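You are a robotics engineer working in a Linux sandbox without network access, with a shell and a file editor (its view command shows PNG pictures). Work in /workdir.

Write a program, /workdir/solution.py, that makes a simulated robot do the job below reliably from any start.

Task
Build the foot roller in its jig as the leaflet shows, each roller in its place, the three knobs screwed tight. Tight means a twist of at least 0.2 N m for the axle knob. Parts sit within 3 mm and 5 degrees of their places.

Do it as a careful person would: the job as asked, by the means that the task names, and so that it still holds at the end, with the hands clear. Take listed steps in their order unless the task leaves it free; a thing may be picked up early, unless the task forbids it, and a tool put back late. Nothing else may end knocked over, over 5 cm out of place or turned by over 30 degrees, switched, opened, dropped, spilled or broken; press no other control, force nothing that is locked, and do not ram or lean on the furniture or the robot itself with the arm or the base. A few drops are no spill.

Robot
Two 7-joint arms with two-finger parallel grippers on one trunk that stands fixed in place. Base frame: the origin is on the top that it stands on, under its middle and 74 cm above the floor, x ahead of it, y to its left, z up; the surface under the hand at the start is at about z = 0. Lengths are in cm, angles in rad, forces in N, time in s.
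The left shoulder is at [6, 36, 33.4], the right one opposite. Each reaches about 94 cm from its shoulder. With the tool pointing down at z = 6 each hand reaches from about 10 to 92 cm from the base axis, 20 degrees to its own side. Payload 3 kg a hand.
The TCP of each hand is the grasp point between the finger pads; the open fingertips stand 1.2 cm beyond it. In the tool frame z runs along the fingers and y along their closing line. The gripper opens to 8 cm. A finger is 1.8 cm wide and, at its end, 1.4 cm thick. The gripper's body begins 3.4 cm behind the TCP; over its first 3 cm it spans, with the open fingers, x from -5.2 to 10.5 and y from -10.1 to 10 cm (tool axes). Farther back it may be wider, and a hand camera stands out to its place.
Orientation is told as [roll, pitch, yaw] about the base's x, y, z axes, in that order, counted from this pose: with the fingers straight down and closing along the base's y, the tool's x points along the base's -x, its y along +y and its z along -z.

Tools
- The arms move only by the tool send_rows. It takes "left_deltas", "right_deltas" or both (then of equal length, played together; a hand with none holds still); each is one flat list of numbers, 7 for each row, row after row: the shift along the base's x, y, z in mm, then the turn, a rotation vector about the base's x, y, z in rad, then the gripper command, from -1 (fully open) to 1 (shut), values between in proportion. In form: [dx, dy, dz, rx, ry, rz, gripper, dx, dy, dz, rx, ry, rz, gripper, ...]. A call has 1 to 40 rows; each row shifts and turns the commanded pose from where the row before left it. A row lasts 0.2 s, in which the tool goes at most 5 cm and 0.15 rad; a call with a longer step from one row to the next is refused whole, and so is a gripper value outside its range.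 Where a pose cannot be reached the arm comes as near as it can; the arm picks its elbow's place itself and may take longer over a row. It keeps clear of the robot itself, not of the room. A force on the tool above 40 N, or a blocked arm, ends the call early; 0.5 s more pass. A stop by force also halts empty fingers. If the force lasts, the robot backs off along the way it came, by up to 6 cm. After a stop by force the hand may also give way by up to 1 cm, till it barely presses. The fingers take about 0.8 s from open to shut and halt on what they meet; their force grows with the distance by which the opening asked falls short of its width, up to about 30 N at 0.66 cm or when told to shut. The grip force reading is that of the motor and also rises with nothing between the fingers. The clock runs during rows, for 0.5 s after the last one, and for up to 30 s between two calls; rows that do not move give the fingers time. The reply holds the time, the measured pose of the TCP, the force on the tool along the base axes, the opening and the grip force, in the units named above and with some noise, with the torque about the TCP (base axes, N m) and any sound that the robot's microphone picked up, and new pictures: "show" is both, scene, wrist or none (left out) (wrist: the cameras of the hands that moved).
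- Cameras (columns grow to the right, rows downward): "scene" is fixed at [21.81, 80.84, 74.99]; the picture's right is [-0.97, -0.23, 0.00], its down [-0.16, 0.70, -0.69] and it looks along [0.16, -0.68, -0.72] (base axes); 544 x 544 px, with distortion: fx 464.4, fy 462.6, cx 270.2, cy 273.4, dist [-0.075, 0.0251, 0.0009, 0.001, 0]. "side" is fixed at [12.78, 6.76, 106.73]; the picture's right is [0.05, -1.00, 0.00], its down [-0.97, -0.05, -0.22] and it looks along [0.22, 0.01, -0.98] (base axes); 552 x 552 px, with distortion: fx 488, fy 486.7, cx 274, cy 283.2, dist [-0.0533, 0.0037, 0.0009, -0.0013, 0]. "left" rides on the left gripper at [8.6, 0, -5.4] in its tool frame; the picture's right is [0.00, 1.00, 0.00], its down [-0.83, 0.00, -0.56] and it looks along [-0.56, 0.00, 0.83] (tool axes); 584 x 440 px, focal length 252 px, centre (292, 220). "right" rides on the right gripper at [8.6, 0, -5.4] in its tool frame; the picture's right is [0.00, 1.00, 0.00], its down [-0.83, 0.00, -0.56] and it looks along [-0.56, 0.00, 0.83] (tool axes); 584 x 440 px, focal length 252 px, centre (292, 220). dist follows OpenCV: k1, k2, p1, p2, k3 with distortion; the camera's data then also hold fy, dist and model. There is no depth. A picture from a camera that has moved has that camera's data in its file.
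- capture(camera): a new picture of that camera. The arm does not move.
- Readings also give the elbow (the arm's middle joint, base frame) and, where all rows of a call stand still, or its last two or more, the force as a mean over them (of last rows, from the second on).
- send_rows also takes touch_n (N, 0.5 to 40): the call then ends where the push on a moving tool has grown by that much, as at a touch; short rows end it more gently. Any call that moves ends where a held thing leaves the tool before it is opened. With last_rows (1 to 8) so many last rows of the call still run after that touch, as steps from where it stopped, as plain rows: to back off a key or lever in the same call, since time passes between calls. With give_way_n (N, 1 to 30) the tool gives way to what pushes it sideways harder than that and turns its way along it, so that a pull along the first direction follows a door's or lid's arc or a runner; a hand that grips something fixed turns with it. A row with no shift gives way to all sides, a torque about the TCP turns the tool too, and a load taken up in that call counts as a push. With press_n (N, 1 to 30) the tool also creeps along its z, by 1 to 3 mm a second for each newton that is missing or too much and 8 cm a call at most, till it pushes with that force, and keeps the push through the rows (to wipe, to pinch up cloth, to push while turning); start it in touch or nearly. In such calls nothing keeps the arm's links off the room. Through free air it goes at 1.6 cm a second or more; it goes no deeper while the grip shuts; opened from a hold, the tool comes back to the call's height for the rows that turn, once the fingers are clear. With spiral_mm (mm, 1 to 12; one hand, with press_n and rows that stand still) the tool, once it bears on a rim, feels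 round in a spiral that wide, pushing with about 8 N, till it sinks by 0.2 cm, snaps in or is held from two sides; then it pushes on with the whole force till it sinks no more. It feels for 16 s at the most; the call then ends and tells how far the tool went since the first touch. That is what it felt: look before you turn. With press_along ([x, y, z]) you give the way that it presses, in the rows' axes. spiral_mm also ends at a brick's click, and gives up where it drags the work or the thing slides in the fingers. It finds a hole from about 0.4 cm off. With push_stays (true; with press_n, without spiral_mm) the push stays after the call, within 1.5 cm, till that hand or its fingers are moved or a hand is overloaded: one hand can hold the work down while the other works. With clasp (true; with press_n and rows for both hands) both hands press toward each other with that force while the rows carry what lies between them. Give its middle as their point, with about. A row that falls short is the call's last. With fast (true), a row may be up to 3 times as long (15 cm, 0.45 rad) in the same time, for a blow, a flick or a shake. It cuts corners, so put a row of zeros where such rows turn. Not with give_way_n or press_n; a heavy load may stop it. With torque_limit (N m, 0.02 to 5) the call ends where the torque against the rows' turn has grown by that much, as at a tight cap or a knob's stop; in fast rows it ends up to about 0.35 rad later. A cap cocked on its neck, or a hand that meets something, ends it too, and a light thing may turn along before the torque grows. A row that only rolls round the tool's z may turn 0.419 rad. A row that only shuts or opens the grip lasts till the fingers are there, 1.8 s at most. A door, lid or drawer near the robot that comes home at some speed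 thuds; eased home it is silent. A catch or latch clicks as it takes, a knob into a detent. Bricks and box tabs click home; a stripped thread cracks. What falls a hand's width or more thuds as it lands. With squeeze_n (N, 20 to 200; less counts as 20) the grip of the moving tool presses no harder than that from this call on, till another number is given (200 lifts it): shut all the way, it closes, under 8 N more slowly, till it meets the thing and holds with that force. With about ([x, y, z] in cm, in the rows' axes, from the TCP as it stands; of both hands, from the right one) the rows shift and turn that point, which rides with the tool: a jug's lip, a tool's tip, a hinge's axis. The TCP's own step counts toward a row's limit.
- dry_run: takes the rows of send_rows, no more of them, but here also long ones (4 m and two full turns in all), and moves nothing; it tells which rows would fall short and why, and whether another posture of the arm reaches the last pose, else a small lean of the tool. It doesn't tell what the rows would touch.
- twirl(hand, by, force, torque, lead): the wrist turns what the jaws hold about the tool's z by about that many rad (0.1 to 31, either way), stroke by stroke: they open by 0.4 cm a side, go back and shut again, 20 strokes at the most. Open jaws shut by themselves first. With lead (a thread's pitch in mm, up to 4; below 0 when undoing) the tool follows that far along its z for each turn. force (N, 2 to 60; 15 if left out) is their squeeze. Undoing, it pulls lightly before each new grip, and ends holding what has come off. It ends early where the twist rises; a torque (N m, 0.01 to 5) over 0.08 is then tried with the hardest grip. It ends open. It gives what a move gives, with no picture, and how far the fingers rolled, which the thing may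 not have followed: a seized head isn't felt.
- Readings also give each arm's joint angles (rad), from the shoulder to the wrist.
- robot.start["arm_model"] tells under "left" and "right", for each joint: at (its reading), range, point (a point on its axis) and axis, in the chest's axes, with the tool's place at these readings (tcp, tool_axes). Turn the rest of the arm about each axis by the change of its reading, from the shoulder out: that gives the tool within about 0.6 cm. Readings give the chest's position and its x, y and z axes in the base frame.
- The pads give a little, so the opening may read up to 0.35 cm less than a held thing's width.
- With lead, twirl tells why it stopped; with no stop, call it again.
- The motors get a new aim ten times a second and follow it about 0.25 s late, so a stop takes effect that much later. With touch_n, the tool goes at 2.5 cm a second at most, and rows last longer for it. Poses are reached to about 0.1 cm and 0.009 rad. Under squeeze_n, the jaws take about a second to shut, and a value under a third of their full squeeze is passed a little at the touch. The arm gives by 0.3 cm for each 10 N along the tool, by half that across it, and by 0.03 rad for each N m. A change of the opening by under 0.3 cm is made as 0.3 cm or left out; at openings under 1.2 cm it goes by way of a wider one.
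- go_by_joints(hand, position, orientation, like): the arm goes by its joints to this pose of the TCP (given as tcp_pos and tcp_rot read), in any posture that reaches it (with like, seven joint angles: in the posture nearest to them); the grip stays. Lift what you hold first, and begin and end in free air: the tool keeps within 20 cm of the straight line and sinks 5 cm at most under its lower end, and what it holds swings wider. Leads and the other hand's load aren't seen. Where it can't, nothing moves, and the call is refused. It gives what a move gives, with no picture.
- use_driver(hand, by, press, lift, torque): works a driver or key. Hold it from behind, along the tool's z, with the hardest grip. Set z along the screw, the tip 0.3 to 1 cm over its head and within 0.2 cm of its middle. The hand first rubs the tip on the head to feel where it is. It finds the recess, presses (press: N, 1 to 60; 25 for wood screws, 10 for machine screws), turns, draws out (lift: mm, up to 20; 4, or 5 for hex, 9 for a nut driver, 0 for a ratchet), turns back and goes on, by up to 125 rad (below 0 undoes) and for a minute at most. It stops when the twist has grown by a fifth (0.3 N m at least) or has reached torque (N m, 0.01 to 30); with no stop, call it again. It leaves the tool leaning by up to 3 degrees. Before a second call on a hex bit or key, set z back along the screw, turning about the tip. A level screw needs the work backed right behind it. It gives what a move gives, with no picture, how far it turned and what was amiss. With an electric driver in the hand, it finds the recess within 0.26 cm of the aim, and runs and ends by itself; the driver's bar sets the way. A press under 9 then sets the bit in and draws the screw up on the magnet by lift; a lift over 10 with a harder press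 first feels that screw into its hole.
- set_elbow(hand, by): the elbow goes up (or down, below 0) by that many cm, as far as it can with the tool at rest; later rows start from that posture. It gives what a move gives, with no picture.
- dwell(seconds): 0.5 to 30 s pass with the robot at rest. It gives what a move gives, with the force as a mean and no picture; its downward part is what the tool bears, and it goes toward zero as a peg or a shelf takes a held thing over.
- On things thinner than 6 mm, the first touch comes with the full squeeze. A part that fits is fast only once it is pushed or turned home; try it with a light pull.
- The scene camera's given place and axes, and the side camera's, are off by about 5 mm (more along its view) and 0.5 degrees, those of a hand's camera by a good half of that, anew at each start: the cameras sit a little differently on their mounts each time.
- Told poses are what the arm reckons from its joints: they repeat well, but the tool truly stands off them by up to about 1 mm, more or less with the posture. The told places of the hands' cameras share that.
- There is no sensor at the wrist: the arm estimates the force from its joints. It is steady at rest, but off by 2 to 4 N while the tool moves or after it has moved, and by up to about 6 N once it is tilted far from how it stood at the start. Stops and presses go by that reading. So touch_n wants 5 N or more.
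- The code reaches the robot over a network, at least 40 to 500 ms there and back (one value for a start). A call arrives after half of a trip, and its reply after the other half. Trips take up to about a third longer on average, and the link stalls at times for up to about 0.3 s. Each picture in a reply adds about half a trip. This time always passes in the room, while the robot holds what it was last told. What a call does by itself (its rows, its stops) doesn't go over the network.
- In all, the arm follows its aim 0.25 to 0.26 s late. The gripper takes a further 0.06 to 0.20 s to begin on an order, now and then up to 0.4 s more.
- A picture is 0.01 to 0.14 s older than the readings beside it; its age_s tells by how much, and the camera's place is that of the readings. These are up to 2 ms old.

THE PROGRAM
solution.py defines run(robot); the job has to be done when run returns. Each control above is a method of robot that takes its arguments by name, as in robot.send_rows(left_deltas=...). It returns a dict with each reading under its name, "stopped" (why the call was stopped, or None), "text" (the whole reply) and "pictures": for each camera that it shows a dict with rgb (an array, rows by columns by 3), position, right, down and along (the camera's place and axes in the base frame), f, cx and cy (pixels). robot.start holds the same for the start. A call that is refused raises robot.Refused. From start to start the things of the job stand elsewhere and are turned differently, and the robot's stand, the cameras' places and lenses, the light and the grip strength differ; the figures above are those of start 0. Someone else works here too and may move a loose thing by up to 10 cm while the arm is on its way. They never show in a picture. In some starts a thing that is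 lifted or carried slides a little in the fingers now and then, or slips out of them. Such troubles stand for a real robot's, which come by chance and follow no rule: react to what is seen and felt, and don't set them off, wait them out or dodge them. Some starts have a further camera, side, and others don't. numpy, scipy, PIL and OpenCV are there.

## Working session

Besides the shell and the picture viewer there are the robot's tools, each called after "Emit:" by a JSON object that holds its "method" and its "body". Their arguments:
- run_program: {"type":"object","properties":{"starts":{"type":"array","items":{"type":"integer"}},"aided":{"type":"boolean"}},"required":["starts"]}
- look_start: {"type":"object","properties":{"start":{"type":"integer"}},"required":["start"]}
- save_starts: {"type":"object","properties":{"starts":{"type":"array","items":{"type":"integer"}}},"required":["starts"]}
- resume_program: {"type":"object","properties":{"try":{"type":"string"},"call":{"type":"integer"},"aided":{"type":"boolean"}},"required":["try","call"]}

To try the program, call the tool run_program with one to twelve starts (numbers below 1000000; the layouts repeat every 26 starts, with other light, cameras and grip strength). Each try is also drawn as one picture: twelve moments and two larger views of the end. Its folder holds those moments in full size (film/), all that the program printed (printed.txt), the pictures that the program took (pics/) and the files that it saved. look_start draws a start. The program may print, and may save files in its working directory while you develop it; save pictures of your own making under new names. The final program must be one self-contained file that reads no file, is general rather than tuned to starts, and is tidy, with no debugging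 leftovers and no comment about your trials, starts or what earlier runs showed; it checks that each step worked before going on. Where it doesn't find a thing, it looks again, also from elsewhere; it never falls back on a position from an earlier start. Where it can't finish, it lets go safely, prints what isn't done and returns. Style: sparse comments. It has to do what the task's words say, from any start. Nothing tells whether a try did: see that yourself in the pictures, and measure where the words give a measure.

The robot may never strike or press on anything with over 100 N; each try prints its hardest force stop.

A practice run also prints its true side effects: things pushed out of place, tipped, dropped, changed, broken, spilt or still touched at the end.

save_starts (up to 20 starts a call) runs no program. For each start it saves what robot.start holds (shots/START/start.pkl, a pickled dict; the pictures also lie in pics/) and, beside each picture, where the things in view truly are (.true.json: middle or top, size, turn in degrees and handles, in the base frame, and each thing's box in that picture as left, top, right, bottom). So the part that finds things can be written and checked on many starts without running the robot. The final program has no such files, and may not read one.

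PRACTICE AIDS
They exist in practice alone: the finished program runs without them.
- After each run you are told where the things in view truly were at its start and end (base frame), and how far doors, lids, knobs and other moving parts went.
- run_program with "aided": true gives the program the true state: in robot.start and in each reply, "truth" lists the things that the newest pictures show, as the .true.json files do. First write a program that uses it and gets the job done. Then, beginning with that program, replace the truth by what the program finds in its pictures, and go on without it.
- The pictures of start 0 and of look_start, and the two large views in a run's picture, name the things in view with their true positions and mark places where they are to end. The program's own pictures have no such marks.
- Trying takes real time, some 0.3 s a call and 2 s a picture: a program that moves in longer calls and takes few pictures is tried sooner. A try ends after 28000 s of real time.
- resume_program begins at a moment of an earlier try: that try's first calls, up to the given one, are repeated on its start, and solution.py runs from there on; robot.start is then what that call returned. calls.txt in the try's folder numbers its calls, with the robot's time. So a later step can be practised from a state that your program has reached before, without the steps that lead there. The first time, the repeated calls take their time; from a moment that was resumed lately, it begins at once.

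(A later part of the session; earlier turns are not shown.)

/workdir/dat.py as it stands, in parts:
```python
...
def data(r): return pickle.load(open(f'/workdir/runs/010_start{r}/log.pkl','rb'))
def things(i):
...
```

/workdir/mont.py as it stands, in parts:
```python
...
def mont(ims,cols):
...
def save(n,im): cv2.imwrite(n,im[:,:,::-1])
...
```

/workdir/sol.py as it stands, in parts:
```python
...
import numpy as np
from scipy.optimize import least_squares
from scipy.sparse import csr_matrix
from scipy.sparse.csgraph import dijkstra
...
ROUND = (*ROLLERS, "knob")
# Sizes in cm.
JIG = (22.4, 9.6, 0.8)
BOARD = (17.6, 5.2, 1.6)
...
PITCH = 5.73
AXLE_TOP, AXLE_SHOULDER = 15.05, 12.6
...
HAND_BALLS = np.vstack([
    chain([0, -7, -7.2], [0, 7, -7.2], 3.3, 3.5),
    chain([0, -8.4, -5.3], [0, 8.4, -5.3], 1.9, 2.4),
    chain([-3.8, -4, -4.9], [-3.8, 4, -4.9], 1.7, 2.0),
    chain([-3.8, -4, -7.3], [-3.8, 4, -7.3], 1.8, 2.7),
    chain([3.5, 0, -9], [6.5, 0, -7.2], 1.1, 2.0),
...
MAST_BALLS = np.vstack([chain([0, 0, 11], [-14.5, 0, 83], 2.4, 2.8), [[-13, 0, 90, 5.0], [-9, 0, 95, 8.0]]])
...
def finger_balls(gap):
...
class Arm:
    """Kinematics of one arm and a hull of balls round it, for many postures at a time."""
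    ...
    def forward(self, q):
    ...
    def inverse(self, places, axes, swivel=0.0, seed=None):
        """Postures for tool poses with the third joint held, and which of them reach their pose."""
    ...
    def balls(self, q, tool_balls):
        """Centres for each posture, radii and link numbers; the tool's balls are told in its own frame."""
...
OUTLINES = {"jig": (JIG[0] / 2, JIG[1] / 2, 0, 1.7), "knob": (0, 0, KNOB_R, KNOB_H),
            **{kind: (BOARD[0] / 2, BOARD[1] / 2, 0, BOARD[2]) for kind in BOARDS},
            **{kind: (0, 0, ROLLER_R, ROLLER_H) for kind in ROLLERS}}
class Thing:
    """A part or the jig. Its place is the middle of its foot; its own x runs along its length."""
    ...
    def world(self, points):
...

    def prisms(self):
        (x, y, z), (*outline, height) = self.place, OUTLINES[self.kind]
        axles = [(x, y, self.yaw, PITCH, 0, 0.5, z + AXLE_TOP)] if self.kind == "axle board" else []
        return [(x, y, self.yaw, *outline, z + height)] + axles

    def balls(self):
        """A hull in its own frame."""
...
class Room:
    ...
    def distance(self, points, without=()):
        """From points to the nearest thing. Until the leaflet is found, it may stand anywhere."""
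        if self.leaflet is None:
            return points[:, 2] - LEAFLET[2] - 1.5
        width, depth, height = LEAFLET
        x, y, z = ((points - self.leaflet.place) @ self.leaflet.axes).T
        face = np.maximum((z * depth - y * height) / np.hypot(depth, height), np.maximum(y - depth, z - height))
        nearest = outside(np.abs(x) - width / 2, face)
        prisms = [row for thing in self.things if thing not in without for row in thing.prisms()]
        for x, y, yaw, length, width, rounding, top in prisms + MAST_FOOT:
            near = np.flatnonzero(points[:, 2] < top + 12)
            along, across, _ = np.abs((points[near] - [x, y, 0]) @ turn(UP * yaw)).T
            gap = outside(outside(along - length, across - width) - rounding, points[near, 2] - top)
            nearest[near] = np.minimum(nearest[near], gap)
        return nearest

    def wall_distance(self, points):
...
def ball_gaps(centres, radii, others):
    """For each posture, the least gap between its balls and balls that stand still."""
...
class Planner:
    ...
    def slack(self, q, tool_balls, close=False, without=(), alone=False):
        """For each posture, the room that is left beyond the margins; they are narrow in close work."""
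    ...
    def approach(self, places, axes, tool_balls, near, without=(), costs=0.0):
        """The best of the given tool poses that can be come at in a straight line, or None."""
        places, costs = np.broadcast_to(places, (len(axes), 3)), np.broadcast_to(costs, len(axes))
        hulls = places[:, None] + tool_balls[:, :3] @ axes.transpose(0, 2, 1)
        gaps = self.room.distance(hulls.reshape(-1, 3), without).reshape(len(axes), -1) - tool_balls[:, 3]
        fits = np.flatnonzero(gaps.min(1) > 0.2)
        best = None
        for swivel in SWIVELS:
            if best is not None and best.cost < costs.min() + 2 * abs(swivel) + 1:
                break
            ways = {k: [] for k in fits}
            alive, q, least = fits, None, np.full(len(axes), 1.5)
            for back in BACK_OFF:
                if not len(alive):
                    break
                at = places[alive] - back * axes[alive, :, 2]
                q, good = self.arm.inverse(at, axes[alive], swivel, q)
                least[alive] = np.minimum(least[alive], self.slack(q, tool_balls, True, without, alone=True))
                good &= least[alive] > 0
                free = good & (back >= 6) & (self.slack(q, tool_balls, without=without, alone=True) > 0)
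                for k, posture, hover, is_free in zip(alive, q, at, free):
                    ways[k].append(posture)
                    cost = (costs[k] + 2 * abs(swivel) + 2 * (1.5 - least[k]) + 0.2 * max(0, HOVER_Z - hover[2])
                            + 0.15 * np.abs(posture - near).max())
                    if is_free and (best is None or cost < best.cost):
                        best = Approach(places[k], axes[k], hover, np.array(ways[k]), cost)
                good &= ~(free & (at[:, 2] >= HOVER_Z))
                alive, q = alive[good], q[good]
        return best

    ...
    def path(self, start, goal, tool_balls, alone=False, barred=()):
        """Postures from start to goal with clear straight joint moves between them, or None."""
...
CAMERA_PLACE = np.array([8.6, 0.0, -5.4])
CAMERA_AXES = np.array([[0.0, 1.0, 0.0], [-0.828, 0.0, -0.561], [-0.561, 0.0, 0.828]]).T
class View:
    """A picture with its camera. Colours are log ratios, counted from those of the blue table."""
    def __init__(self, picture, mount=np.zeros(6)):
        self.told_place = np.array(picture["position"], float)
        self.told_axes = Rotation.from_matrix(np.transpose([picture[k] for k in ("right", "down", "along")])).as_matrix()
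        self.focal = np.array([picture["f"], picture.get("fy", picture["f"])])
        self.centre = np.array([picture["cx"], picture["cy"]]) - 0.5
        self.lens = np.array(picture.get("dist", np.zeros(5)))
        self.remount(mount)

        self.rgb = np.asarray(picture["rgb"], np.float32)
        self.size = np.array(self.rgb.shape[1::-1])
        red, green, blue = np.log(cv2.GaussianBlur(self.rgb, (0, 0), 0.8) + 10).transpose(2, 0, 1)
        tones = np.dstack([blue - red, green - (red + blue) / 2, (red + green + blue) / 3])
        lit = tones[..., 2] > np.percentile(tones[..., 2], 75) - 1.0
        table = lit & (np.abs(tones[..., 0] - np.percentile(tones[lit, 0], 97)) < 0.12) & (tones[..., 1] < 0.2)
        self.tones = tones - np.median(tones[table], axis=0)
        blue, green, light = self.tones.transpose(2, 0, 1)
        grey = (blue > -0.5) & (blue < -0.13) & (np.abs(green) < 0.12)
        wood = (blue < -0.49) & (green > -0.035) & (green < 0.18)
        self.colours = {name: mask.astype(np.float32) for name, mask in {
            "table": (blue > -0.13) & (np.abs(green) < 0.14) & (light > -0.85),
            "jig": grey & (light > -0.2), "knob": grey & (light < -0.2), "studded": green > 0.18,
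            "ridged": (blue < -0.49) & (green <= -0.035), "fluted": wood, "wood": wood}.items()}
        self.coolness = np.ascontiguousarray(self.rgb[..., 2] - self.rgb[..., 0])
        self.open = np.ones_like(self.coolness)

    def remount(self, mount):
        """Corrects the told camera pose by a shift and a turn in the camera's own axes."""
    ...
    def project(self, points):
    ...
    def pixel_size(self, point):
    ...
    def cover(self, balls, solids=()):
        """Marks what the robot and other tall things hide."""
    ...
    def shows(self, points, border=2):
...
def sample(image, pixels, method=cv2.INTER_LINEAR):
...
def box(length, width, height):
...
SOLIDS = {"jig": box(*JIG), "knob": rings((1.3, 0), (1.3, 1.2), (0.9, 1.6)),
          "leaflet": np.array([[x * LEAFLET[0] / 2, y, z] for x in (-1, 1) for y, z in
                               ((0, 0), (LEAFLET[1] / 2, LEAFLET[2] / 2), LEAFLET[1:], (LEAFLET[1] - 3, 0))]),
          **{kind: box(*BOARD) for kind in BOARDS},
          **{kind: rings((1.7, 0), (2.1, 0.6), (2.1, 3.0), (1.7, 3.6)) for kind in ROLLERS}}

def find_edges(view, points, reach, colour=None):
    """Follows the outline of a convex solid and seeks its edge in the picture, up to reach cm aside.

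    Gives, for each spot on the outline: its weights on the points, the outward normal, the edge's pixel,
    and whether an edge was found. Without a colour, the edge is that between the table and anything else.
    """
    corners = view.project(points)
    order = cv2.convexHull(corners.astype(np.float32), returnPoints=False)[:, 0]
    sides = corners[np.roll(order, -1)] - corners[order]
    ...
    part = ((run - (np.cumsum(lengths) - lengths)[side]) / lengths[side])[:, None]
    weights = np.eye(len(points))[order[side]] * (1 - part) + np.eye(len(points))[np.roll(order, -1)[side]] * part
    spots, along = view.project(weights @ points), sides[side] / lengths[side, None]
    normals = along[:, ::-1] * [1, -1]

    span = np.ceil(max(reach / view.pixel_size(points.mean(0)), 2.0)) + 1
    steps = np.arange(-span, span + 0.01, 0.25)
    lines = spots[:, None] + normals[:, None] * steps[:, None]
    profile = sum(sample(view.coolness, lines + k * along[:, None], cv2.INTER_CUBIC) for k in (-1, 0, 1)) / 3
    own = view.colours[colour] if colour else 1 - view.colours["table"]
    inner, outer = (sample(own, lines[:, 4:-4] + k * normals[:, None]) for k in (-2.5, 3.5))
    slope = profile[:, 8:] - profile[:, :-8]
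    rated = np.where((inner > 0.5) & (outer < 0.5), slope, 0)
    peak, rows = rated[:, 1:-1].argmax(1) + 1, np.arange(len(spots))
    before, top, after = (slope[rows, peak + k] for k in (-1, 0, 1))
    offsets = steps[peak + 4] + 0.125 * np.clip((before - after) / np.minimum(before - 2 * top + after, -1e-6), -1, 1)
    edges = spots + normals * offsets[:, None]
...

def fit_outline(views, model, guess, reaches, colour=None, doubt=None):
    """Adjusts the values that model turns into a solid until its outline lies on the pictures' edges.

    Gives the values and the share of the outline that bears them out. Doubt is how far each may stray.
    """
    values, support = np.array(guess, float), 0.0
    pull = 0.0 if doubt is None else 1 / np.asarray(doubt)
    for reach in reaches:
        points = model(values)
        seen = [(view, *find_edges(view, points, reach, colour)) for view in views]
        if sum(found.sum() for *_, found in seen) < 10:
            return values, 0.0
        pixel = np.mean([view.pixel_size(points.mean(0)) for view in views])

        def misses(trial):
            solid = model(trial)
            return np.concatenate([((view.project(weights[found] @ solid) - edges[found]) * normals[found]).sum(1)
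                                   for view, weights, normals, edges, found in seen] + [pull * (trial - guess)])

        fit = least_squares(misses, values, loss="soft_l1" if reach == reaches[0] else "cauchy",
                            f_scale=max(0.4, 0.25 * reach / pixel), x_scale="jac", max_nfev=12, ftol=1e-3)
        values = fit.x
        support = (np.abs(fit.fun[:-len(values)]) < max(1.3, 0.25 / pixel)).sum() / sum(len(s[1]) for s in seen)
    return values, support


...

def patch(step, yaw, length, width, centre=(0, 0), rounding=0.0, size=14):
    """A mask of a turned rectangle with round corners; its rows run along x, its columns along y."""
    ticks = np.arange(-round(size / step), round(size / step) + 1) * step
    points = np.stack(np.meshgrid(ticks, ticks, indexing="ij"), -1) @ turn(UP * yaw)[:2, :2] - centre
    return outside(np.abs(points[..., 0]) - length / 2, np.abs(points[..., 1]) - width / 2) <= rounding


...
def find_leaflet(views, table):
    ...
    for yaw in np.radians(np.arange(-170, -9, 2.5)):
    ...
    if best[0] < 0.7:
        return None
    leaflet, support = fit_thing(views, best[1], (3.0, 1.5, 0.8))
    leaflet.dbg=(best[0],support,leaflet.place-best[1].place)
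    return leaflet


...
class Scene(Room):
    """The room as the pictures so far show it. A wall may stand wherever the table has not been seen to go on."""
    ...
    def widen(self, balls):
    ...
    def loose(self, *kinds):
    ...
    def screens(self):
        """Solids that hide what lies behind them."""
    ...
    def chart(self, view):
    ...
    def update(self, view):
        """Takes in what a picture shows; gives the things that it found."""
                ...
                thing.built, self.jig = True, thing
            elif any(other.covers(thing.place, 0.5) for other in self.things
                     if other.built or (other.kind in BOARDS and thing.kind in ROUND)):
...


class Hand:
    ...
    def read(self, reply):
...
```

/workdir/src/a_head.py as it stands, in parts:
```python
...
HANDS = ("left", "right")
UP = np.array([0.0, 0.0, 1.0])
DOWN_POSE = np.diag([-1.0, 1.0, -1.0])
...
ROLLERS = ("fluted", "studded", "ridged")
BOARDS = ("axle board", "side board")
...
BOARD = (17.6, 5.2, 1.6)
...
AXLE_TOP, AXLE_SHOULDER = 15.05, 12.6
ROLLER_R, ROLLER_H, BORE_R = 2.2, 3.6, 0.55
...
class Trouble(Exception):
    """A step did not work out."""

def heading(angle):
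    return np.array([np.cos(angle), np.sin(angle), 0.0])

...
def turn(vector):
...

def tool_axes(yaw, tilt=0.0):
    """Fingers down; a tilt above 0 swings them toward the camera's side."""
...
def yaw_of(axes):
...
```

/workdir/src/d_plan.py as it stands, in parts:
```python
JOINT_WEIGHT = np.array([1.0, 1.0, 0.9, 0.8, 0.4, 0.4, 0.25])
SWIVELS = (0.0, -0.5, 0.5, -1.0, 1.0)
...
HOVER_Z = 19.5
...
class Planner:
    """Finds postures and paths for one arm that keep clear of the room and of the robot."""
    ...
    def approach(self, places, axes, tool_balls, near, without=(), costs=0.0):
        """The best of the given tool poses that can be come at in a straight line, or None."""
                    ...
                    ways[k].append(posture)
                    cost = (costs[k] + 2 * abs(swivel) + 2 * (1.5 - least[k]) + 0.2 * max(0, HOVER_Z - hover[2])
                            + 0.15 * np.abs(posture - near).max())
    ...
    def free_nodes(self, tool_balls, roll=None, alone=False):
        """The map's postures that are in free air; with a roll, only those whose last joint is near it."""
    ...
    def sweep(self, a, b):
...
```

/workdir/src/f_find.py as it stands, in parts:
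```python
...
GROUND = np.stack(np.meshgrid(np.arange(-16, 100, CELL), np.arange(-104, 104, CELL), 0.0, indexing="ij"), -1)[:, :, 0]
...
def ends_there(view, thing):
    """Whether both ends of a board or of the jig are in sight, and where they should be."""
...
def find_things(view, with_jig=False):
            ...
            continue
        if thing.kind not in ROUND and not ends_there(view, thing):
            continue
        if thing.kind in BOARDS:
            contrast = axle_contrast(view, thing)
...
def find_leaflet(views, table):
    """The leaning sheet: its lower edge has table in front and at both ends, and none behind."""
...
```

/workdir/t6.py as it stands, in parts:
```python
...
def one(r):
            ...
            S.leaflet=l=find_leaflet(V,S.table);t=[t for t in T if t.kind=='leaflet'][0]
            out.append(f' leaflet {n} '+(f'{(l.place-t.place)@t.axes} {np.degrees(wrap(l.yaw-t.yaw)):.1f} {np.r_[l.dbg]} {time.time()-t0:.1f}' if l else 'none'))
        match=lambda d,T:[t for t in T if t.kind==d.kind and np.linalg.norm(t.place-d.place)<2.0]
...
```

```bash
cd /workdir && cp -r src src_old && python - <<'E'
import re
def sub(f,a,b):
    s=open(f).read();assert s.count(a)==1,(f,a,s.count(a));open(f,'w').write(s.replace(a,b))
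sub('src/a_head.py','from scipy.optimize import least_squares\n','')
sub('src/a_head.py','JIG = (22.4, 9.6, 0.8)','JIG = (22.35, 9.57, 0.8)')
# room
sub('src/c_room.py','''    def prisms(self):
        (x, y, z), (*outline, height) = self.place, OUTLINES[self.kind]
        axles = [(x, y, self.yaw, PITCH, 0, 0.5, z + AXLE_TOP)] if self.kind == "axle board" else []
        return [(x, y, self.yaw, *outline, z + height)] + axles
''','''    def prisms(self, handled=False):
        """Of a part that is being handled, only the outer axles count."""
        (x, y, z), (*outline, height) = self.place, OUTLINES[self.kind]
        rows = [] if handled else [(x, y, self.yaw, *outline, z + height)]
        if self.kind == "axle board" and not (handled and self.built):
            axles = self.world([[k * PITCH, 0, AXLE_TOP] for k in (-1, 0, 1) if k or not handled])
            rows += [(x, y, 0, 0, 0, 0.5, top) for x, y, top in axles]
        return rows
''')
sub('src/c_room.py','''        prisms = [row for thing in self.things if thing not in without for row in thing.prisms()]
''','''        prisms = [row for thing in self.things for row in thing.prisms(thing in without)]
''')
# view
sub('src/e_view.py','''        self.coolness = np.ascontiguousarray(self.rgb[..., 2] - self.rgb[..., 0])
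''','''        self.coolness = self.rgb[..., 2] - self.rgb[..., 0]
        self.darkness = -self.rgb[..., :2].mean(2)
''')
# find
s=open('src/f_find.py').read()
a=s.index('def fit_outline');b=s.index('def patch(')
s=s[:a]+'''def fit_outline(views, model, guess, doubt, reaches, colour=None, by_light=False):
    """Adjusts the values that model turns into a solid until its outline lies on the pictures' edges.

    Doubt is how far each value may stray. Gives the values and the share of the outline that bears them out.
    """
    values, doubt, support = np.array(guess, float), np.array(doubt), 0.0
    for reach in reaches:
        points = model(values)
        seen = [(view, *find_edges(view, points, reach, colour, by_light)) for view in views]
        if sum(found.sum() for *_, found in seen) < 10:
            return values, 0.0
        pixel = np.mean([view.pixel_size(points.mean(0)) for view in views])

        def misses(trial):
            solid = model(trial)
            return np.concatenate([((view.project(weights[found] @ solid) - edges[found]) * normals[found]).sum(1)
                                   for view, weights, normals, edges, found in seen])

        for scale in np.array([3, 1.5, 1, 1]) * max(0.4, 0.25 * reach / pixel):
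            miss = misses(values)
            jac = np.array([(misses(values + step) - miss) * 1e3 for step in np.diag(doubt) / 1e3])
            weighted = jac * 0.2 / (1 + (miss / scale) ** 2)
            values = values - doubt * np.linalg.solve(weighted @ jac.T + np.eye(len(values)),
                                                      weighted @ miss + (values - guess) / doubt)
        support = (np.abs(misses(values)) < max(1.3, 0.25 / pixel)).sum() / sum(len(found) for *_, found in seen)
    return values, support


def fit_thing(views, thing, reaches=(1.0, 0.5), colour=None):
    """A copy of the thing, moved on its level to where the pictures show it, and the support for that."""
    def placed(values):
        return Thing(thing.kind, [*values[:2], thing.place[2]], values[2])

    doubt = 3.0, 3.0, 1e-6 if thing.kind in ROUND else 0.3
    values, support = fit_outline(views, lambda v: placed(v).world(SOLIDS[thing.kind]),
                                  [*thing.place[:2], thing.yaw], doubt, reaches, colour)
    return placed(values), support


def fit_mount(views, jig):
    """How a hand's camera really sits and where the jig is, from views of its top face; and the support."""
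    face = box(*JIG[:2], JIG[2] - 0.1)[4:]

    def model(values):
        for view in views:
            view.remount(values[:6])
        return Thing("jig", [*values[6:8], 0], values[8]).world(face)

    jig = fit_thing(views[:2], jig, (2.0, 1.0))[0]
    values, support = fit_outline(views, model, [0] * 6 + [*jig.place[:2], jig.yaw],
                                  [0.25, 0.25, 0.4] + [0.005] * 3 + [5, 5, 1], (1.5, 0.8, 0.4, 0.3), by_light=True)
    return values[:6], Thing("jig", [*values[6:8], 0], values[8]), support


'''+s[b:]
s=s.replace('def find_edges(view, points, reach, colour=None):','def find_edges(view, points, reach, colour=None, by_light=False):')
s=s.replace('''    profile = sum(sample(view.coolness, lines''','''    image = view.darkness if by_light else view.coolness
    profile = sum(sample(image, lines''')
s=s.replace('''    leaflet, support = fit_thing(views, best[1], (3.0, 1.5, 0.8))
    leaflet.dbg=(best[0],support,leaflet.place-best[1].place)
    return leaflet
''','''    return fit_thing(views, best[1], (3.0, 1.5, 0.8))[0]
''')
open('src/f_find.py','w').write(s)
# scene
sub('src/f_scene.py','''            elif any(other.covers''','''            elif any(other.covers''')
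# plan
sub('src/d_plan.py','''                free = good & (back >= 6) & (self.slack(q, tool_balls, without=without, alone=True) > 0)
''','''                free = good & (back >= 6) & (self.slack(q, tool_balls, alone=True) > 0)
''')
E
sed -i 's/ {np.r_\[l.dbg\]}//' t6.py; cat src/*.py > sol.py; time python t6.py
```

```text
29 maxerr 1.44 walls [82.14 79.79 55.56]
 1 right false [('knob', [75.0, -75.0])] missing 
 2 left false [('knob', [75.0, -75.0])] missing 
 3 side false [('knob', [75.0, -75.0])] missing 
 4 survey false [('knob', [75.0, -75.0])] missing 
 leaflet 5 [-0.02  0.39  0.  ] 0.1 1.1
 5 survey false [('knob', [75.0, -75.0])] missing []
 6 survey false [('knob', [75.0, -75.0])] missing []
 7 survey false [('knob', [75.0, -75.0])] missing []
 8 survey false [('knob', [75.0, -75.0])] missing []
 9 jig false [('knob', [75.0, -75.0])] missing []
 10 jig false [('knob', [75.0, -75.0])] missing []
 11 jig false [('knob', [75.0, -75.0])] missing []
 12 jig false [('knob', [75.0, -75.0])] missing []
 13 jig false [('knob', [75.0, -75.0])] missing []
 14 jig false [('knob', [75.0, -75.0])] missing []
 15 jig false [('knob', [75.0, -75.0])] missing []
 16 jig false [('knob', [75.0, -75.0])] missing []
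 17 jig false [('knob', [75.0, -75.0])] missing []
 18 jig false [('knob', [75.0, -75.0])] missing []
 19 jig false [('knob', [75.0, -75.0])] missing []
 20 jig false [('knob', [75.0, -75.0])] missing []
32 maxerr 1.87 walls [67.58 78.93 69.85]
 leaflet 5 [0.61 0.09 0.  ] -0.4 1.0
34 maxerr 1.00 walls [ 90.84 100.09  64.22]
 0 scene false [('jig', [36.0, -12.0])] missing 
 1 right false [('jig', [36.0, -12.0])] missing 
 2 left false [('jig', [36.0, -12.0])] missing 
 3 side false [('jig', [36.0, -12.0])] missing 
 4 survey false [('jig', [36.0, -12.0])] missing 
 leaflet 5 [-0.18 -0.14  0.  ] -1.1 1.2
 5 survey false [('jig', [36.0, -12.0])] missing ['jig']
 6 survey false [('jig', [36.0, -12.0])] missing ['jig']
 7 survey false [('jig', [36.0, -12.0])] missing ['jig']
 8 survey false [('jig', [36.0, -12.0])] missing ['jig']
 9 jig false [('jig', [36.0, -12.0])] missing ['jig']
 10 jig false [('jig', [36.0, -12.0])] missing ['jig']
 11 jig false [('jig', [36.0, -12.0])] missing ['jig']
 12 jig false [('jig', [36.0, -12.0])] missing ['jig']
 13 jig false [('jig', [36.0, -12.0])] missing ['jig']
 14 jig false [('jig', [36.0, -12.0])] missing ['jig']
 15 jig false [('jig', [36.0, -12.0])] missing ['jig']
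 16 jig false [('jig', [36.0, -12.0])] missing ['jig']
 17 jig false [('jig', [36.0, -12.0])] missing ['jig']
 18 jig false [('jig', [36.0, -12.0])] missing ['jig']
 19 jig false [('jig', [36.0, -12.0])] missing ['jig']
 20 jig false [('jig', [36.0, -12.0])] missing ['jig']
35 maxerr 0.41 walls [93.28 79.66 44.72]
 0 scene false [('jig', [37.0, -24.0])] missing 
 1 right false [('jig', [37.0, -24.0])] missing 
 2 left false [('jig', [37.0, -24.0])] missing 
 3 side false [('jig', [37.0, -24.0])] missing 
 4 survey false [('jig', [37.0, -24.0])] missing 
 leaflet 5 [-0.63 -0.37  0.  ] -2.3 1.2
 5 survey false [('jig', [37.0, -24.0])] missing ['jig']
 6 survey false [('jig', [37.0, -24.0])] missing ['jig']
 7 survey false [('jig', [37.0, -24.0])] missing ['jig']
 8 survey false [('jig', [37.0, -24.0])] missing ['jig']
 9 jig false [('jig', [37.0, -24.0])] missing ['jig']
 10 jig false [('jig', [37.0, -24.0])] missing ['jig']
 11 jig false [('jig', [37.0, -24.0])] missing ['jig']
 12 jig false [('jig', [37.0, -24.0])] missing ['jig']
 13 jig false [('jig', [37.0, -24.0])] missing ['jig']
 14 jig false [('jig', [37.0, -24.0])] missing ['jig']
 15 jig false [('jig', [37.0, -24.0])] missing ['jig']
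 16 jig false [('jig', [37.0, -24.0])] missing ['jig']
 17 jig false [('jig', [37.0, -24.0])] missing ['jig']
 18 jig false [('jig', [37.0, -24.0])] missing ['jig']
 19 jig false [('jig', [37.0, -24.0])] missing ['jig']
 20 jig false [('jig', [37.0, -24.0])] missing ['jig']
38 maxerr 0.91 walls [53.   79.55 84.68]
 leaflet 5 [ 0.29 -0.01  0.  ] 0.3 1.1
 5 survey false [] missing ['side board']
 6 survey false [] missing ['side board']
39 maxerr 1.40 walls [67.98 79.51 70.13]
 leaflet 5 [-0.07 -0.05  0.  ] 0.6 0.8
40 maxerr 0.70 walls [62.73 79.73 74.88]
 leaflet 5 [0.03 0.29 0.  ] 0.1 0.9
43 maxerr 0.81 walls [52.61 79.58 84.81]
 leaflet 5 [0.37 0.13 0.  ] -0.1 0.9
44 maxerr 1.00 walls [58.25 79.9  78.56]
 leaflet 5 [-0.27  0.1   0.  ] 0.1 1.2
46 maxerr 0.88 walls [53.06 79.52 84.94]
 0 scene false [('side board', [48.0, 46.0])] missing 
 1 right false [('side board', [48.0, 46.0])] missing 
 2 left false [('side board', [48.0, 46.0])] missing 
 leaflet 5 [-0.27 -0.01  0.  ] -0.2 1.2
47 maxerr 1.69 walls [72.84 75.14 64.98]
 0 scene false [('fluted', [23.0, -21.0]), ('fluted', [35.0, -33.0]), ('studded', [31.0, -24.0]), ('studded', [22.0, -32.0]), ('studded', [9.0, -12.0]), ('ridged', [15.0, -22.0]), ('knob', [47.0, -23.0]), ('knob', [28.0, -6.0])] missing 
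 1 right false [('fluted', [23.0, -21.0]), ('fluted', [35.0, -33.0]), ('studded', [31.0, -24.0]), ('studded', [22.0, -32.0]), ('studded', [9.0, -12.0]), ('ridged', [15.0, -22.0]), ('knob', [28.0, -6.0])] missing 
 2 left false [('fluted', [23.0, -21.0]), ('fluted', [35.0, -33.0]), ('studded', [31.0, -24.0]), ('studded', [22.0, -32.0]), ('studded', [9.0, -12.0]), ('ridged', [15.0, -22.0]), ('knob', [28.0, -6.0])] missing 
 3 side false [('fluted', [23.0, -21.0]), ('fluted', [35.0, -33.0]), ('studded', [31.0, -24.0]), ('studded', [22.0, -32.0]), ('studded', [9.0, -12.0]), ('ridged', [15.0, -22.0]), ('knob', [28.0, -6.0])] missing 
 leaflet 5 [-0.01  0.08  0.  ] 0.0 1.3
49 maxerr 0.74 walls [92.5  79.77 44.99]
 leaflet 5 [-0.34 -0.16  0.  ] -0.2 1.1
real	0m43.229s
user	1m21.957s
sys	0m1.344s
```

```bash
cd /workdir && cat > v/j.py <<'E'
import sys;sys.path.insert(0,'/workdir')
from dat import *
st,log=data(29)
p=st['pictures']['right'];v=View(p);im=p['rgb'].copy()
c=v.project(np.array([75,-75,1.]));cv2.circle(im,tuple(c.astype(int)),12,(255,0,0),1);print(c,st['right_finger_gap'],st['right_tcp_pos'])
a=Arm(st,'right');cc,rr,_=a.balls(np.array(st['right_joint angles']),np.vstack([HAND_BALLS,finger_balls(8)]));v.cover(np.c_[cc[0],rr])
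save('v/a.png',mont([im,(im*(.4+.6*v.open[...,None])).astype('u1')],2))
E
python v/j.py
```

```text
[193.   296.92] 8.0 [36.38, -52.54, 33.44]
```

View /workdir/v/a.png

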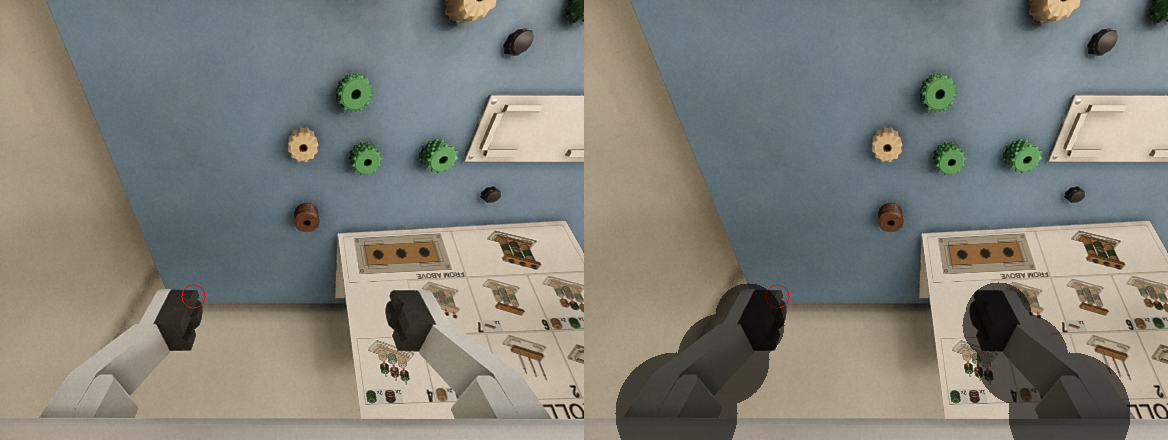

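```bash
cd /workdir && python - <<'E'
def sub(f,a,b):
    s=open(f).read();assert s.count(a)==1,(f,a,s.count(a));open(f,'w').write(s.replace(a,b))
sub('src/f_find.py','''        if thing.kind not in ROUND and not ends_there(view, thing):
            continue
''','''        if not (view.shows(thing.world(SOLIDS[thing.kind])).mean() > 0.9 if thing.kind in ROUND
                else ends_there(view, thing)):
            continue
''')
sub('src/d_plan.py','''                    cost = (costs[k] + 2 * abs(swivel) + 2 * (1.5 - least[k]) + 0.2 * max(0, HOVER_Z - hover[2])''','''                    cost = (costs[k] + 2 * abs(swivel) + 2 * (1.5 - least[k]) + 0.2 * max(0, HOVER_Z - hover[2])''')
E
cat > src/g_hand.py <<'E'
# How each part is taken: the TCP's height over its foot, the opening, and the widths that mean it is held.
Grip = namedtuple("Grip", "height opening least most")
GRIPS = {"axle board": Grip(13.0, 3.5, 0.55, 1.3), "side board": Grip(1.45, 7.0, 4.8, 5.45),
         "knob": Grip(1.5, 4.8, 2.15, 3.0), **{kind: Grip(2.7, 6.2, 3.8, 4.7) for kind in ROLLERS}}


class Hold(namedtuple("Hold", "thing place axes")):
    """A part in the fingers, with its foot's place and its axes in the tool's frame."""

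    def balls(self):
        hull = self.thing.balls()
        return np.c_[self.place + hull[:, :3] @ self.axes.T, hull[:, 3]]

    def tool_pose(self, place, yaw):
        """Where the tool has to be for the part to stand upright at a place."""
        axes = turn(UP * yaw) @ self.axes.T
        return place - axes @ self.place, axes


class Hand:
    """One arm: its readings, the pose last asked of it, and its moves."""

    def __init__(self, robot, name, room):
        self.robot, self.name = robot, name
        self.arm = Arm(robot.start, name)
        self.planner = Planner(self.arm, room)
        self.other = self.hold = self.way = self.jig = None
        self.mount = np.zeros(6)
        self.opening = 8.0
        self.read(robot.start)
        self.aim = self.place, self.axes

    def pair(self, other):
        self.other = other
        self.planner.other_foot = np.vstack([other.arm.hull[other.arm.link == 0], [[*other.arm.shoulder, 6.8]]])

    def read(self, reply):
        self.place = np.array(reply[self.name + "_tcp_pos"])
        self.axes = Rotation.from_euler("xyz", reply[self.name + "_tcp_rot"]).as_matrix() @ DOWN_POSE
        self.q = np.array(reply[self.name + "_joint angles"])
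        self.gap = reply[self.name + "_finger_gap"]
        self.moment = np.array(reply[self.name + "_moment"])
        return reply

    def check_hold(self):
        if self.hold and self.gap < GRIPS[self.hold.thing.kind].least:
            lost, self.hold = self.hold, None
            raise Slipped(lost.thing.kind, self.place + self.axes @ lost.place)

    def held_place(self):
        return self.place + self.axes @ self.hold.place

    def tool_balls(self, loaded=True):
        load = [self.hold.balls()] if self.hold and loaded else []
        return np.vstack([HAND_BALLS, finger_balls(max(self.gap, self.opening)), *load])

    def hull(self, q=None, loaded=True):
        centres, radii, _ = self.arm.balls(self.q if q is None else q, self.tool_balls(loaded))
        return np.c_[centres.reshape(-1, 3), np.tile(radii, len(centres))]

    def rows(self, shift=np.zeros(3), twist=np.zeros(3), count=1, **options):
        row = [*(10 * shift / count), *(twist / count), 1 - self.opening / 4]
        return self.read(self.robot.send_rows(**{self.name + "_deltas": [float(v) for v in row] * count}, **options))

    def line(self, place, axes=None, step=3.0, **options):
        """Goes straight to a pose; False if something stopped it on the way."""
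        start, axes = self.aim[0], self.aim[1] if axes is None else axes
        shift, twist = place - start, turn_between(self.aim[1], axes)
        count = int(np.clip(np.ceil(max(np.linalg.norm(shift) / step, np.linalg.norm(twist) / 0.1)), 1, 40))
        stopped = self.rows(shift, twist, count, **options)["stopped"]
        miss = np.linalg.norm(self.place - place)
        if stopped:
            part = np.clip((self.place - start) @ shift / max(shift @ shift, 1e-6), 0, 1)
            self.aim = start + part * shift, turn(part * twist) @ self.aim[1]
        elif miss > 0.2 or np.linalg.norm(turn_between(self.axes, axes)) > 0.03:
            self.aim = self.place, self.axes
        else:
            self.aim = np.array(place), axes
        self.check_hold()
        return not stopped and miss < 0.6

    def shift(self, by, twist=np.zeros(3), **options):
        return self.line(self.aim[0] + by, turn(twist) @ self.aim[1], **options)

    def grip(self, opening):
        self.opening = opening
        self.rows()

    def let_go(self):
        hold, self.hold = self.hold, None
        self.grip(GRIPS[hold.thing.kind].opening)

    def enter(self, way):
        """Goes to where a straight way in begins."""
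        self.travel(way.postures[-1], (way.hover, way.axes), way.postures)
        self.way = way

    def leave(self):
        """Goes back out of the straight way that it is on."""
        if self.way:
            hover, axes = self.way.hover, self.way.axes
            left = max(0.0, (self.aim[0] - hover) @ axes[:, 2])
            self.shift(-left * axes[:, 2])
            if np.linalg.norm(self.place - hover) > 1.0 and not self.line(hover, axes):
                raise Trouble(f"the {self.name} hand can't back out")
            self.way = None

    def hop(self, q, place, axes):
        angles = Rotation.from_matrix(axes @ DOWN_POSE).as_euler("xyz")
        reply = self.read(self.robot.go_by_joints(hand=self.name, position=place.tolist(),
                                                  orientation=angles.tolist(), like=q.tolist()))
        arrived = not reply["stopped"] and np.linalg.norm(self.place - place) < 0.6
        self.aim = (place, axes) if arrived else (self.place, self.axes)
        self.check_hold()
        if not arrived:
            raise Trouble(f"the {self.name} arm was stopped on its way: {reply['stopped']}")

    def stages(self, a, b):
        """Splits a joint move until each piece stays near its straight line."""
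        way = self.arm.forward(np.linspace(a, b, 9))[0]
        bulge = np.linalg.norm(way - np.linspace(way[0], way[-1], 9), axis=1).max()
        if bulge < 9 and way[:, 2].min() > min(way[0, 2], way[-1, 2]) - 2.5 and np.abs(b - a).max() < 3.0:
            return [b]
        return self.stages(a, (a + b) / 2) + self.stages((a + b) / 2, b)

    def travel(self, goal, pose=None, then=None, polite=False):
        """Goes to a posture through free air. The other arm makes room, also for the postures in then."""
        self.leave()
        barred = []
        while len(barred) < 4:
            if not polite:
                path = self.planner.path(self.q, goal, self.tool_balls(), True, barred)
                if path is None:
                    break
                swept = [self.planner.sweep(a, b)[::3] for a, b in zip(path, path[1:])]
                self.other.avoid(self.hull(np.vstack(swept + [goal] + ([] if then is None else [then]))))
            self.planner.other = self.other.hull()
            path = self.planner.path(self.q, goal, self.tool_balls(), False, barred)
            if path is None:
                break
            try:
                for a, b in zip(path, path[1:]):
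                    for q in self.stages(a, b):
                        places, axes = self.arm.forward(q)
                        self.hop(q, *(pose if pose and q is goal else (places[0], axes[0])))
                return
            except self.robot.Refused:
                barred.append((self.q, b))
        raise Trouble(f"the {self.name} arm finds no clear way")

    def avoid(self, balls):
        """Moves this arm out of the way of the given balls, if it is in it."""
        def gaps(q):
            centres, radii, link = self.arm.balls(q, self.tool_balls())
            lower = ball_gaps(centres[:, link == 1], radii[link == 1], balls)
            return np.minimum(ball_gaps(centres[:, link > 1], radii[link > 1], balls), 3 * lower)

        balls = balls[np.unique(np.round(balls / 2.5), axis=0, return_index=True)[1]]
        if gaps(self.q)[0] > 4.5:
            return
        self.planner.other = self.other.hull()
        nodes = self.planner.free_nodes(self.tool_balls(), self.q[6])
        room = gaps(nodes)
        merit = np.minimum(room, 6) + 0.3 * np.minimum(room, 20) - np.linalg.norm((nodes - self.q) * JOINT_WEIGHT, axis=1)
        for k in np.argsort(-merit)[:4]:
            if room[k] > gaps(self.q)[0] + 0.5 and self.planner.path(self.q, nodes[k], self.tool_balls()):
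                return self.travel(nodes[k], polite=True)


E
python - <<'E'
def sub(f,a,b):
    s=open(f).read();assert s.count(a)==1,(f,a,s.count(a));open(f,'w').write(s.replace(a,b))
sub('/workdir/src/a_head.py','''def heading(angle):''','''class Slipped(Trouble):
    """A part has left the fingers."""

    def __init__(self, kind, place):
        super().__init__(f"the {kind} part slipped out of the fingers")
        self.kind, self.place = kind, place


def heading(angle):''')
sub('/workdir/src/a_head.py','''def tool_axes(''','''def turn_between(axes, goal):
    return Rotation.from_matrix(goal @ axes.T).as_rotvec()


def tool_axes(''')
E
cat > src/h_job.py <<'E'
TILTS = (0.25, -0.3, 0.45, 0.65, 0.85)
JIG_VIEWS = ((0, 20), (1, 31), (1, 16), (2, 31), (2, 20), (3, 15))
CELLS = GROUND[::10, ::10].reshape(-1, 3)

# A step puts a part of this kind over that axle (-1, 0 or 1), with its foot at that height.
Step = namedtuple("Step", "kind axle height")
STEPS = [Step("axle board", 0, JIG[2]),
         *(Step(kind, axle, JIG[2] + BOARD[2] + layer * ROLLER_H)
           for layer, kinds in enumerate(LAYERS) for axle, kind in zip((-1, 0, 1), kinds)),
         Step("side board", 0, JIG[2] + AXLE_SHOULDER),
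         *(Step("knob", axle, JIG[2] + AXLE_SHOULDER + BOARD[2]) for axle in (-1, 0, 1))]
TIP_Z = JIG[2] + AXLE_TOP


def slot(jig, step):
    return Thing(step.kind, jig.world([step.axle * PITCH, 0, step.height]), jig.yaw)


class Job:
    def __init__(self, robot):
        self.robot = robot
        self.scene = Scene()
        self.hands = [Hand(robot, name, self.scene) for name in HANDS]
        for hand, other in (self.hands, self.hands[::-1]):
            hand.pair(other)
        self.scene.widen(self.robot_balls() + [0, 0, 0, 2])
        self.left_to_do = list(STEPS)

    def robot_balls(self, loaded=True):
        return np.vstack([MAST_BALLS, *(hand.hull(loaded=loaded) for hand in self.hands)])

    def look(self, hand, at_work=False):
        """A picture from a hand. At work, the held part and the build are not masked."""
        view = View(self.robot.capture(camera=hand.name)["pictures"][hand.name], hand.mount)
        view.cover(self.robot_balls(not at_work), [] if at_work else self.scene.screens())
        return view

    # Finding things

    def vantages(self, interest):
        """Postures to look from, each with its hand and the cells that it takes in; the most telling first."""
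        options = []
        for hand in self.hands:
            nodes = hand.planner.free_nodes(hand.tool_balls(), alone=True)
            places, axes = hand.arm.forward(nodes)
            easy = (np.abs(nodes[:, 2]) < 0.1) & (places[:, 1] * np.sign(hand.arm.shoulder[1]) > -3)
            nodes, places, axes = nodes[easy], places[easy], axes[easy]
            rays = CELLS - (places + axes @ CAMERA_PLACE)[:, None]
            right, down, along = (rays @ (axes @ CAMERA_AXES)).transpose(2, 0, 1)
            reach = np.linalg.norm(rays, axis=2)
            seen = (np.abs(right) < along) & (down > -0.75 * along) & (down < 0.25 * along) & (-rays[..., 2] > 0.62 * reach)
            worth = (seen * np.minimum(1, (55 / reach) ** 2)) @ interest / (1 + 0.15 * np.abs(nodes - hand.q).max(1))
            options += [(worth[k], hand, nodes[k], seen[k]) for k in np.argsort(-worth)[:3]]
        return [option[1:] for option in sorted(options, key=lambda option: -option[0])]

    def look_round(self, near=None, count=14):
        """Yields new views of the table, each taken in by the scene; first of all round a given place."""
        interest = np.exp(-np.hypot((CELLS[:, 0] - 28) / 42, CELLS[:, 1] / 75) ** 6) + 0.02
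        if near is not None:
            interest += 30 * np.exp(-(np.linalg.norm(CELLS[:, :2] - near[:2], axis=1) / 14) ** 2)
        for _ in range(count):
            unseen = np.where(self.scene.table[::10, ::10].ravel(), 0.3, 1.0)
            for hand, posture, cells in self.vantages(interest * unseen * (self.scene.wall_distance(CELLS) > -12)):
                try:
                    hand.travel(posture)
                except Trouble:
                    continue
                view = self.look(hand)
                self.scene.update(view)
                interest[cells] *= np.where(view.shows(CELLS[cells]), 0.15, 0.6)
                yield view
                break

    def missing(self):
        kinds = [step.kind for step in self.left_to_do]
        return {kind for kind in kinds if kinds.count(kind) > len(self.scene.loose(kind))}

    def survey(self):
        views = [View(picture) for picture in self.robot.start["pictures"].values()]
        for view in views:
            view.cover(self.robot_balls())
            self.scene.chart(view)
        for hand in self.hands:
            hand.shift(UP * max(0.0, 37 - hand.place[2]))
        views = []
        for view in self.look_round():
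            views.append(view)
            if len(views) > 1 and not self.scene.leaflet:
                self.scene.leaflet = find_leaflet(views, self.scene.table)
            if len(views) > 3 and self.scene.leaflet and self.scene.jig and not self.missing():
                break
        if not self.scene.leaflet or not self.scene.jig:
            raise Trouble("the jig or the leaflet is not to be seen")
        self.scene.leaflet = fit_thing(views, self.scene.leaflet, (1.5, 0.8))[0]

    def view_jig(self, hand, quarter, height):
        """A picture from over the jig, turned by so many quarters, from that height or as little above as can be."""
        axes = tool_axes(self.scene.jig.yaw + quarter * np.pi / 2)
        for extra in (0, 5, 10):
            place = self.scene.jig.place + UP * (height + extra)
            q, good = hand.arm.inverse([place] * 3, axes, np.array(SWIVELS[:3]))
            for posture in q[good & (hand.planner.slack(q, hand.tool_balls(), alone=True) > 0)][:1]:
                try:
                    hand.travel(posture, (place, axes))
                except Trouble:
                    continue
                return self.look(hand)
        return None

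    def calibrate(self, hand):
        """Learns how the hand's camera sits, and where this arm has the jig."""
        for rise in (0, 4):
            views = [self.view_jig(hand, quarter, height + rise) for quarter, height in JIG_VIEWS]
            views = [view for view in views if view]
            if len(views) < 3:
                continue
            for view in views:
                view.cover(self.robot_balls()[:0])
            mount, jig, support = fit_mount(views, self.scene.jig)
            if support > 0.4:
                hand.mount, hand.jig = mount, jig
                self.scene.jig.place, self.scene.jig.yaw = jig.place, jig.yaw
                for view in views[1::2]:
                    self.scene.update(view)
                return

    # Taking parts

    def grasp(self, hand, thing, tilt=0.0):
        """The best way for a hand to come at a part, or None."""
        grip = GRIPS[thing.kind]
        turns = np.linspace(0, 2 * np.pi, {"side board": 2, "axle board": 8}.get(thing.kind, 20), endpoint=False)
        axes = np.array([tool_axes(thing.yaw + angle, tilt) for angle in turns])
        height = max(grip.height, 1.2 * np.cos(tilt) + 0.9 * abs(np.sin(tilt)) + 0.25)
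        places = thing.place + UP * height - (0.5 * (height < 3)) * axes[:, :, 2] * [1, 1, 0]
        costs = (4 + 4 * abs(tilt) if tilt else 0) + (np.abs(np.sin(turns)) if thing.kind in BOARDS else 0)
        balls = np.vstack([HAND_BALLS, finger_balls(grip.opening)])
        return hand.planner.approach(places, axes, balls, hand.q, [thing], costs)

    def choose(self, things, tilts=TILTS):
        """The hand, the part and the way of the easiest grasp; from straight above if there is one."""
        for tilt in (0.0, *tilts):
            options = [(hand, thing, self.grasp(hand, thing, tilt)) for thing in things for hand in self.hands if hand.jig]
            options = [option for option in options if option[2]]
            if options:
                return min(options, key=lambda option: option[2].cost)
        return None

    def take(self, hand, thing, way):
        """Comes at a part, looks twice whether it is still there, grips it and lifts it."""
        grip, axes = GRIPS[thing.kind], way.axes
        hand.leave()
        hand.grip(grip.opening)
        hand.enter(way)
        self.scene.update(self.look(hand))
        there = [new for new in self.scene.loose(thing.kind) if np.linalg.norm(new.place - thing.place) < 1.5]
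        if not there:
            raise Moved(thing)
        thing = there[0]
        tilt = np.arcsin(-axes[2, 0]) if abs(axes[2, 0]) > 0.1 else 0.0
        way = self.grasp_again(hand, thing, way)
        hand.line(way.place - 4.6 * way.axes[:, 2], way.axes)
        found, support = fit_thing([self.look(hand)], thing, (0.8, 0.4))
        if support < 0.4 or np.linalg.norm(found.place - thing.place) > 1.0:
            hand.leave()
            self.scene.update(self.look(hand))
            raise Moved(thing)
        twist = UP * (found.yaw - thing.yaw)
        place, axes = way.place + found.place - thing.place, turn(twist) @ way.axes
        thing.place, thing.yaw = found.place, found.yaw
        hand.line(place - 3.6 * axes[:, 2], axes)
        if not hand.line(place, step=1.0, touch_n=8) and np.linalg.norm(hand.place - place) > 0.3:
            raise Trouble(f"the fingers met something on the way to the {thing.kind} part")
        hand.grip(0.0)
        if not grip.least < hand.gap < grip.most:
            hand.grip(grip.opening)
            raise Trouble(f"the fingers did not close on the {thing.kind} part as they should")
        if thing.kind != "axle board":
            thing.yaw = yaw_of(hand.axes)
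        hand.hold = Hold(thing, (thing.place - hand.place) @ hand.axes * [1, 0, 1], hand.axes.T @ thing.axes)
        self.scene.things.remove(thing)
        hand.shift(UP * 0.8)
        hand.leave()

    def grasp_again(self, hand, thing, way):
        return way

E
```

```text
(no output)
```

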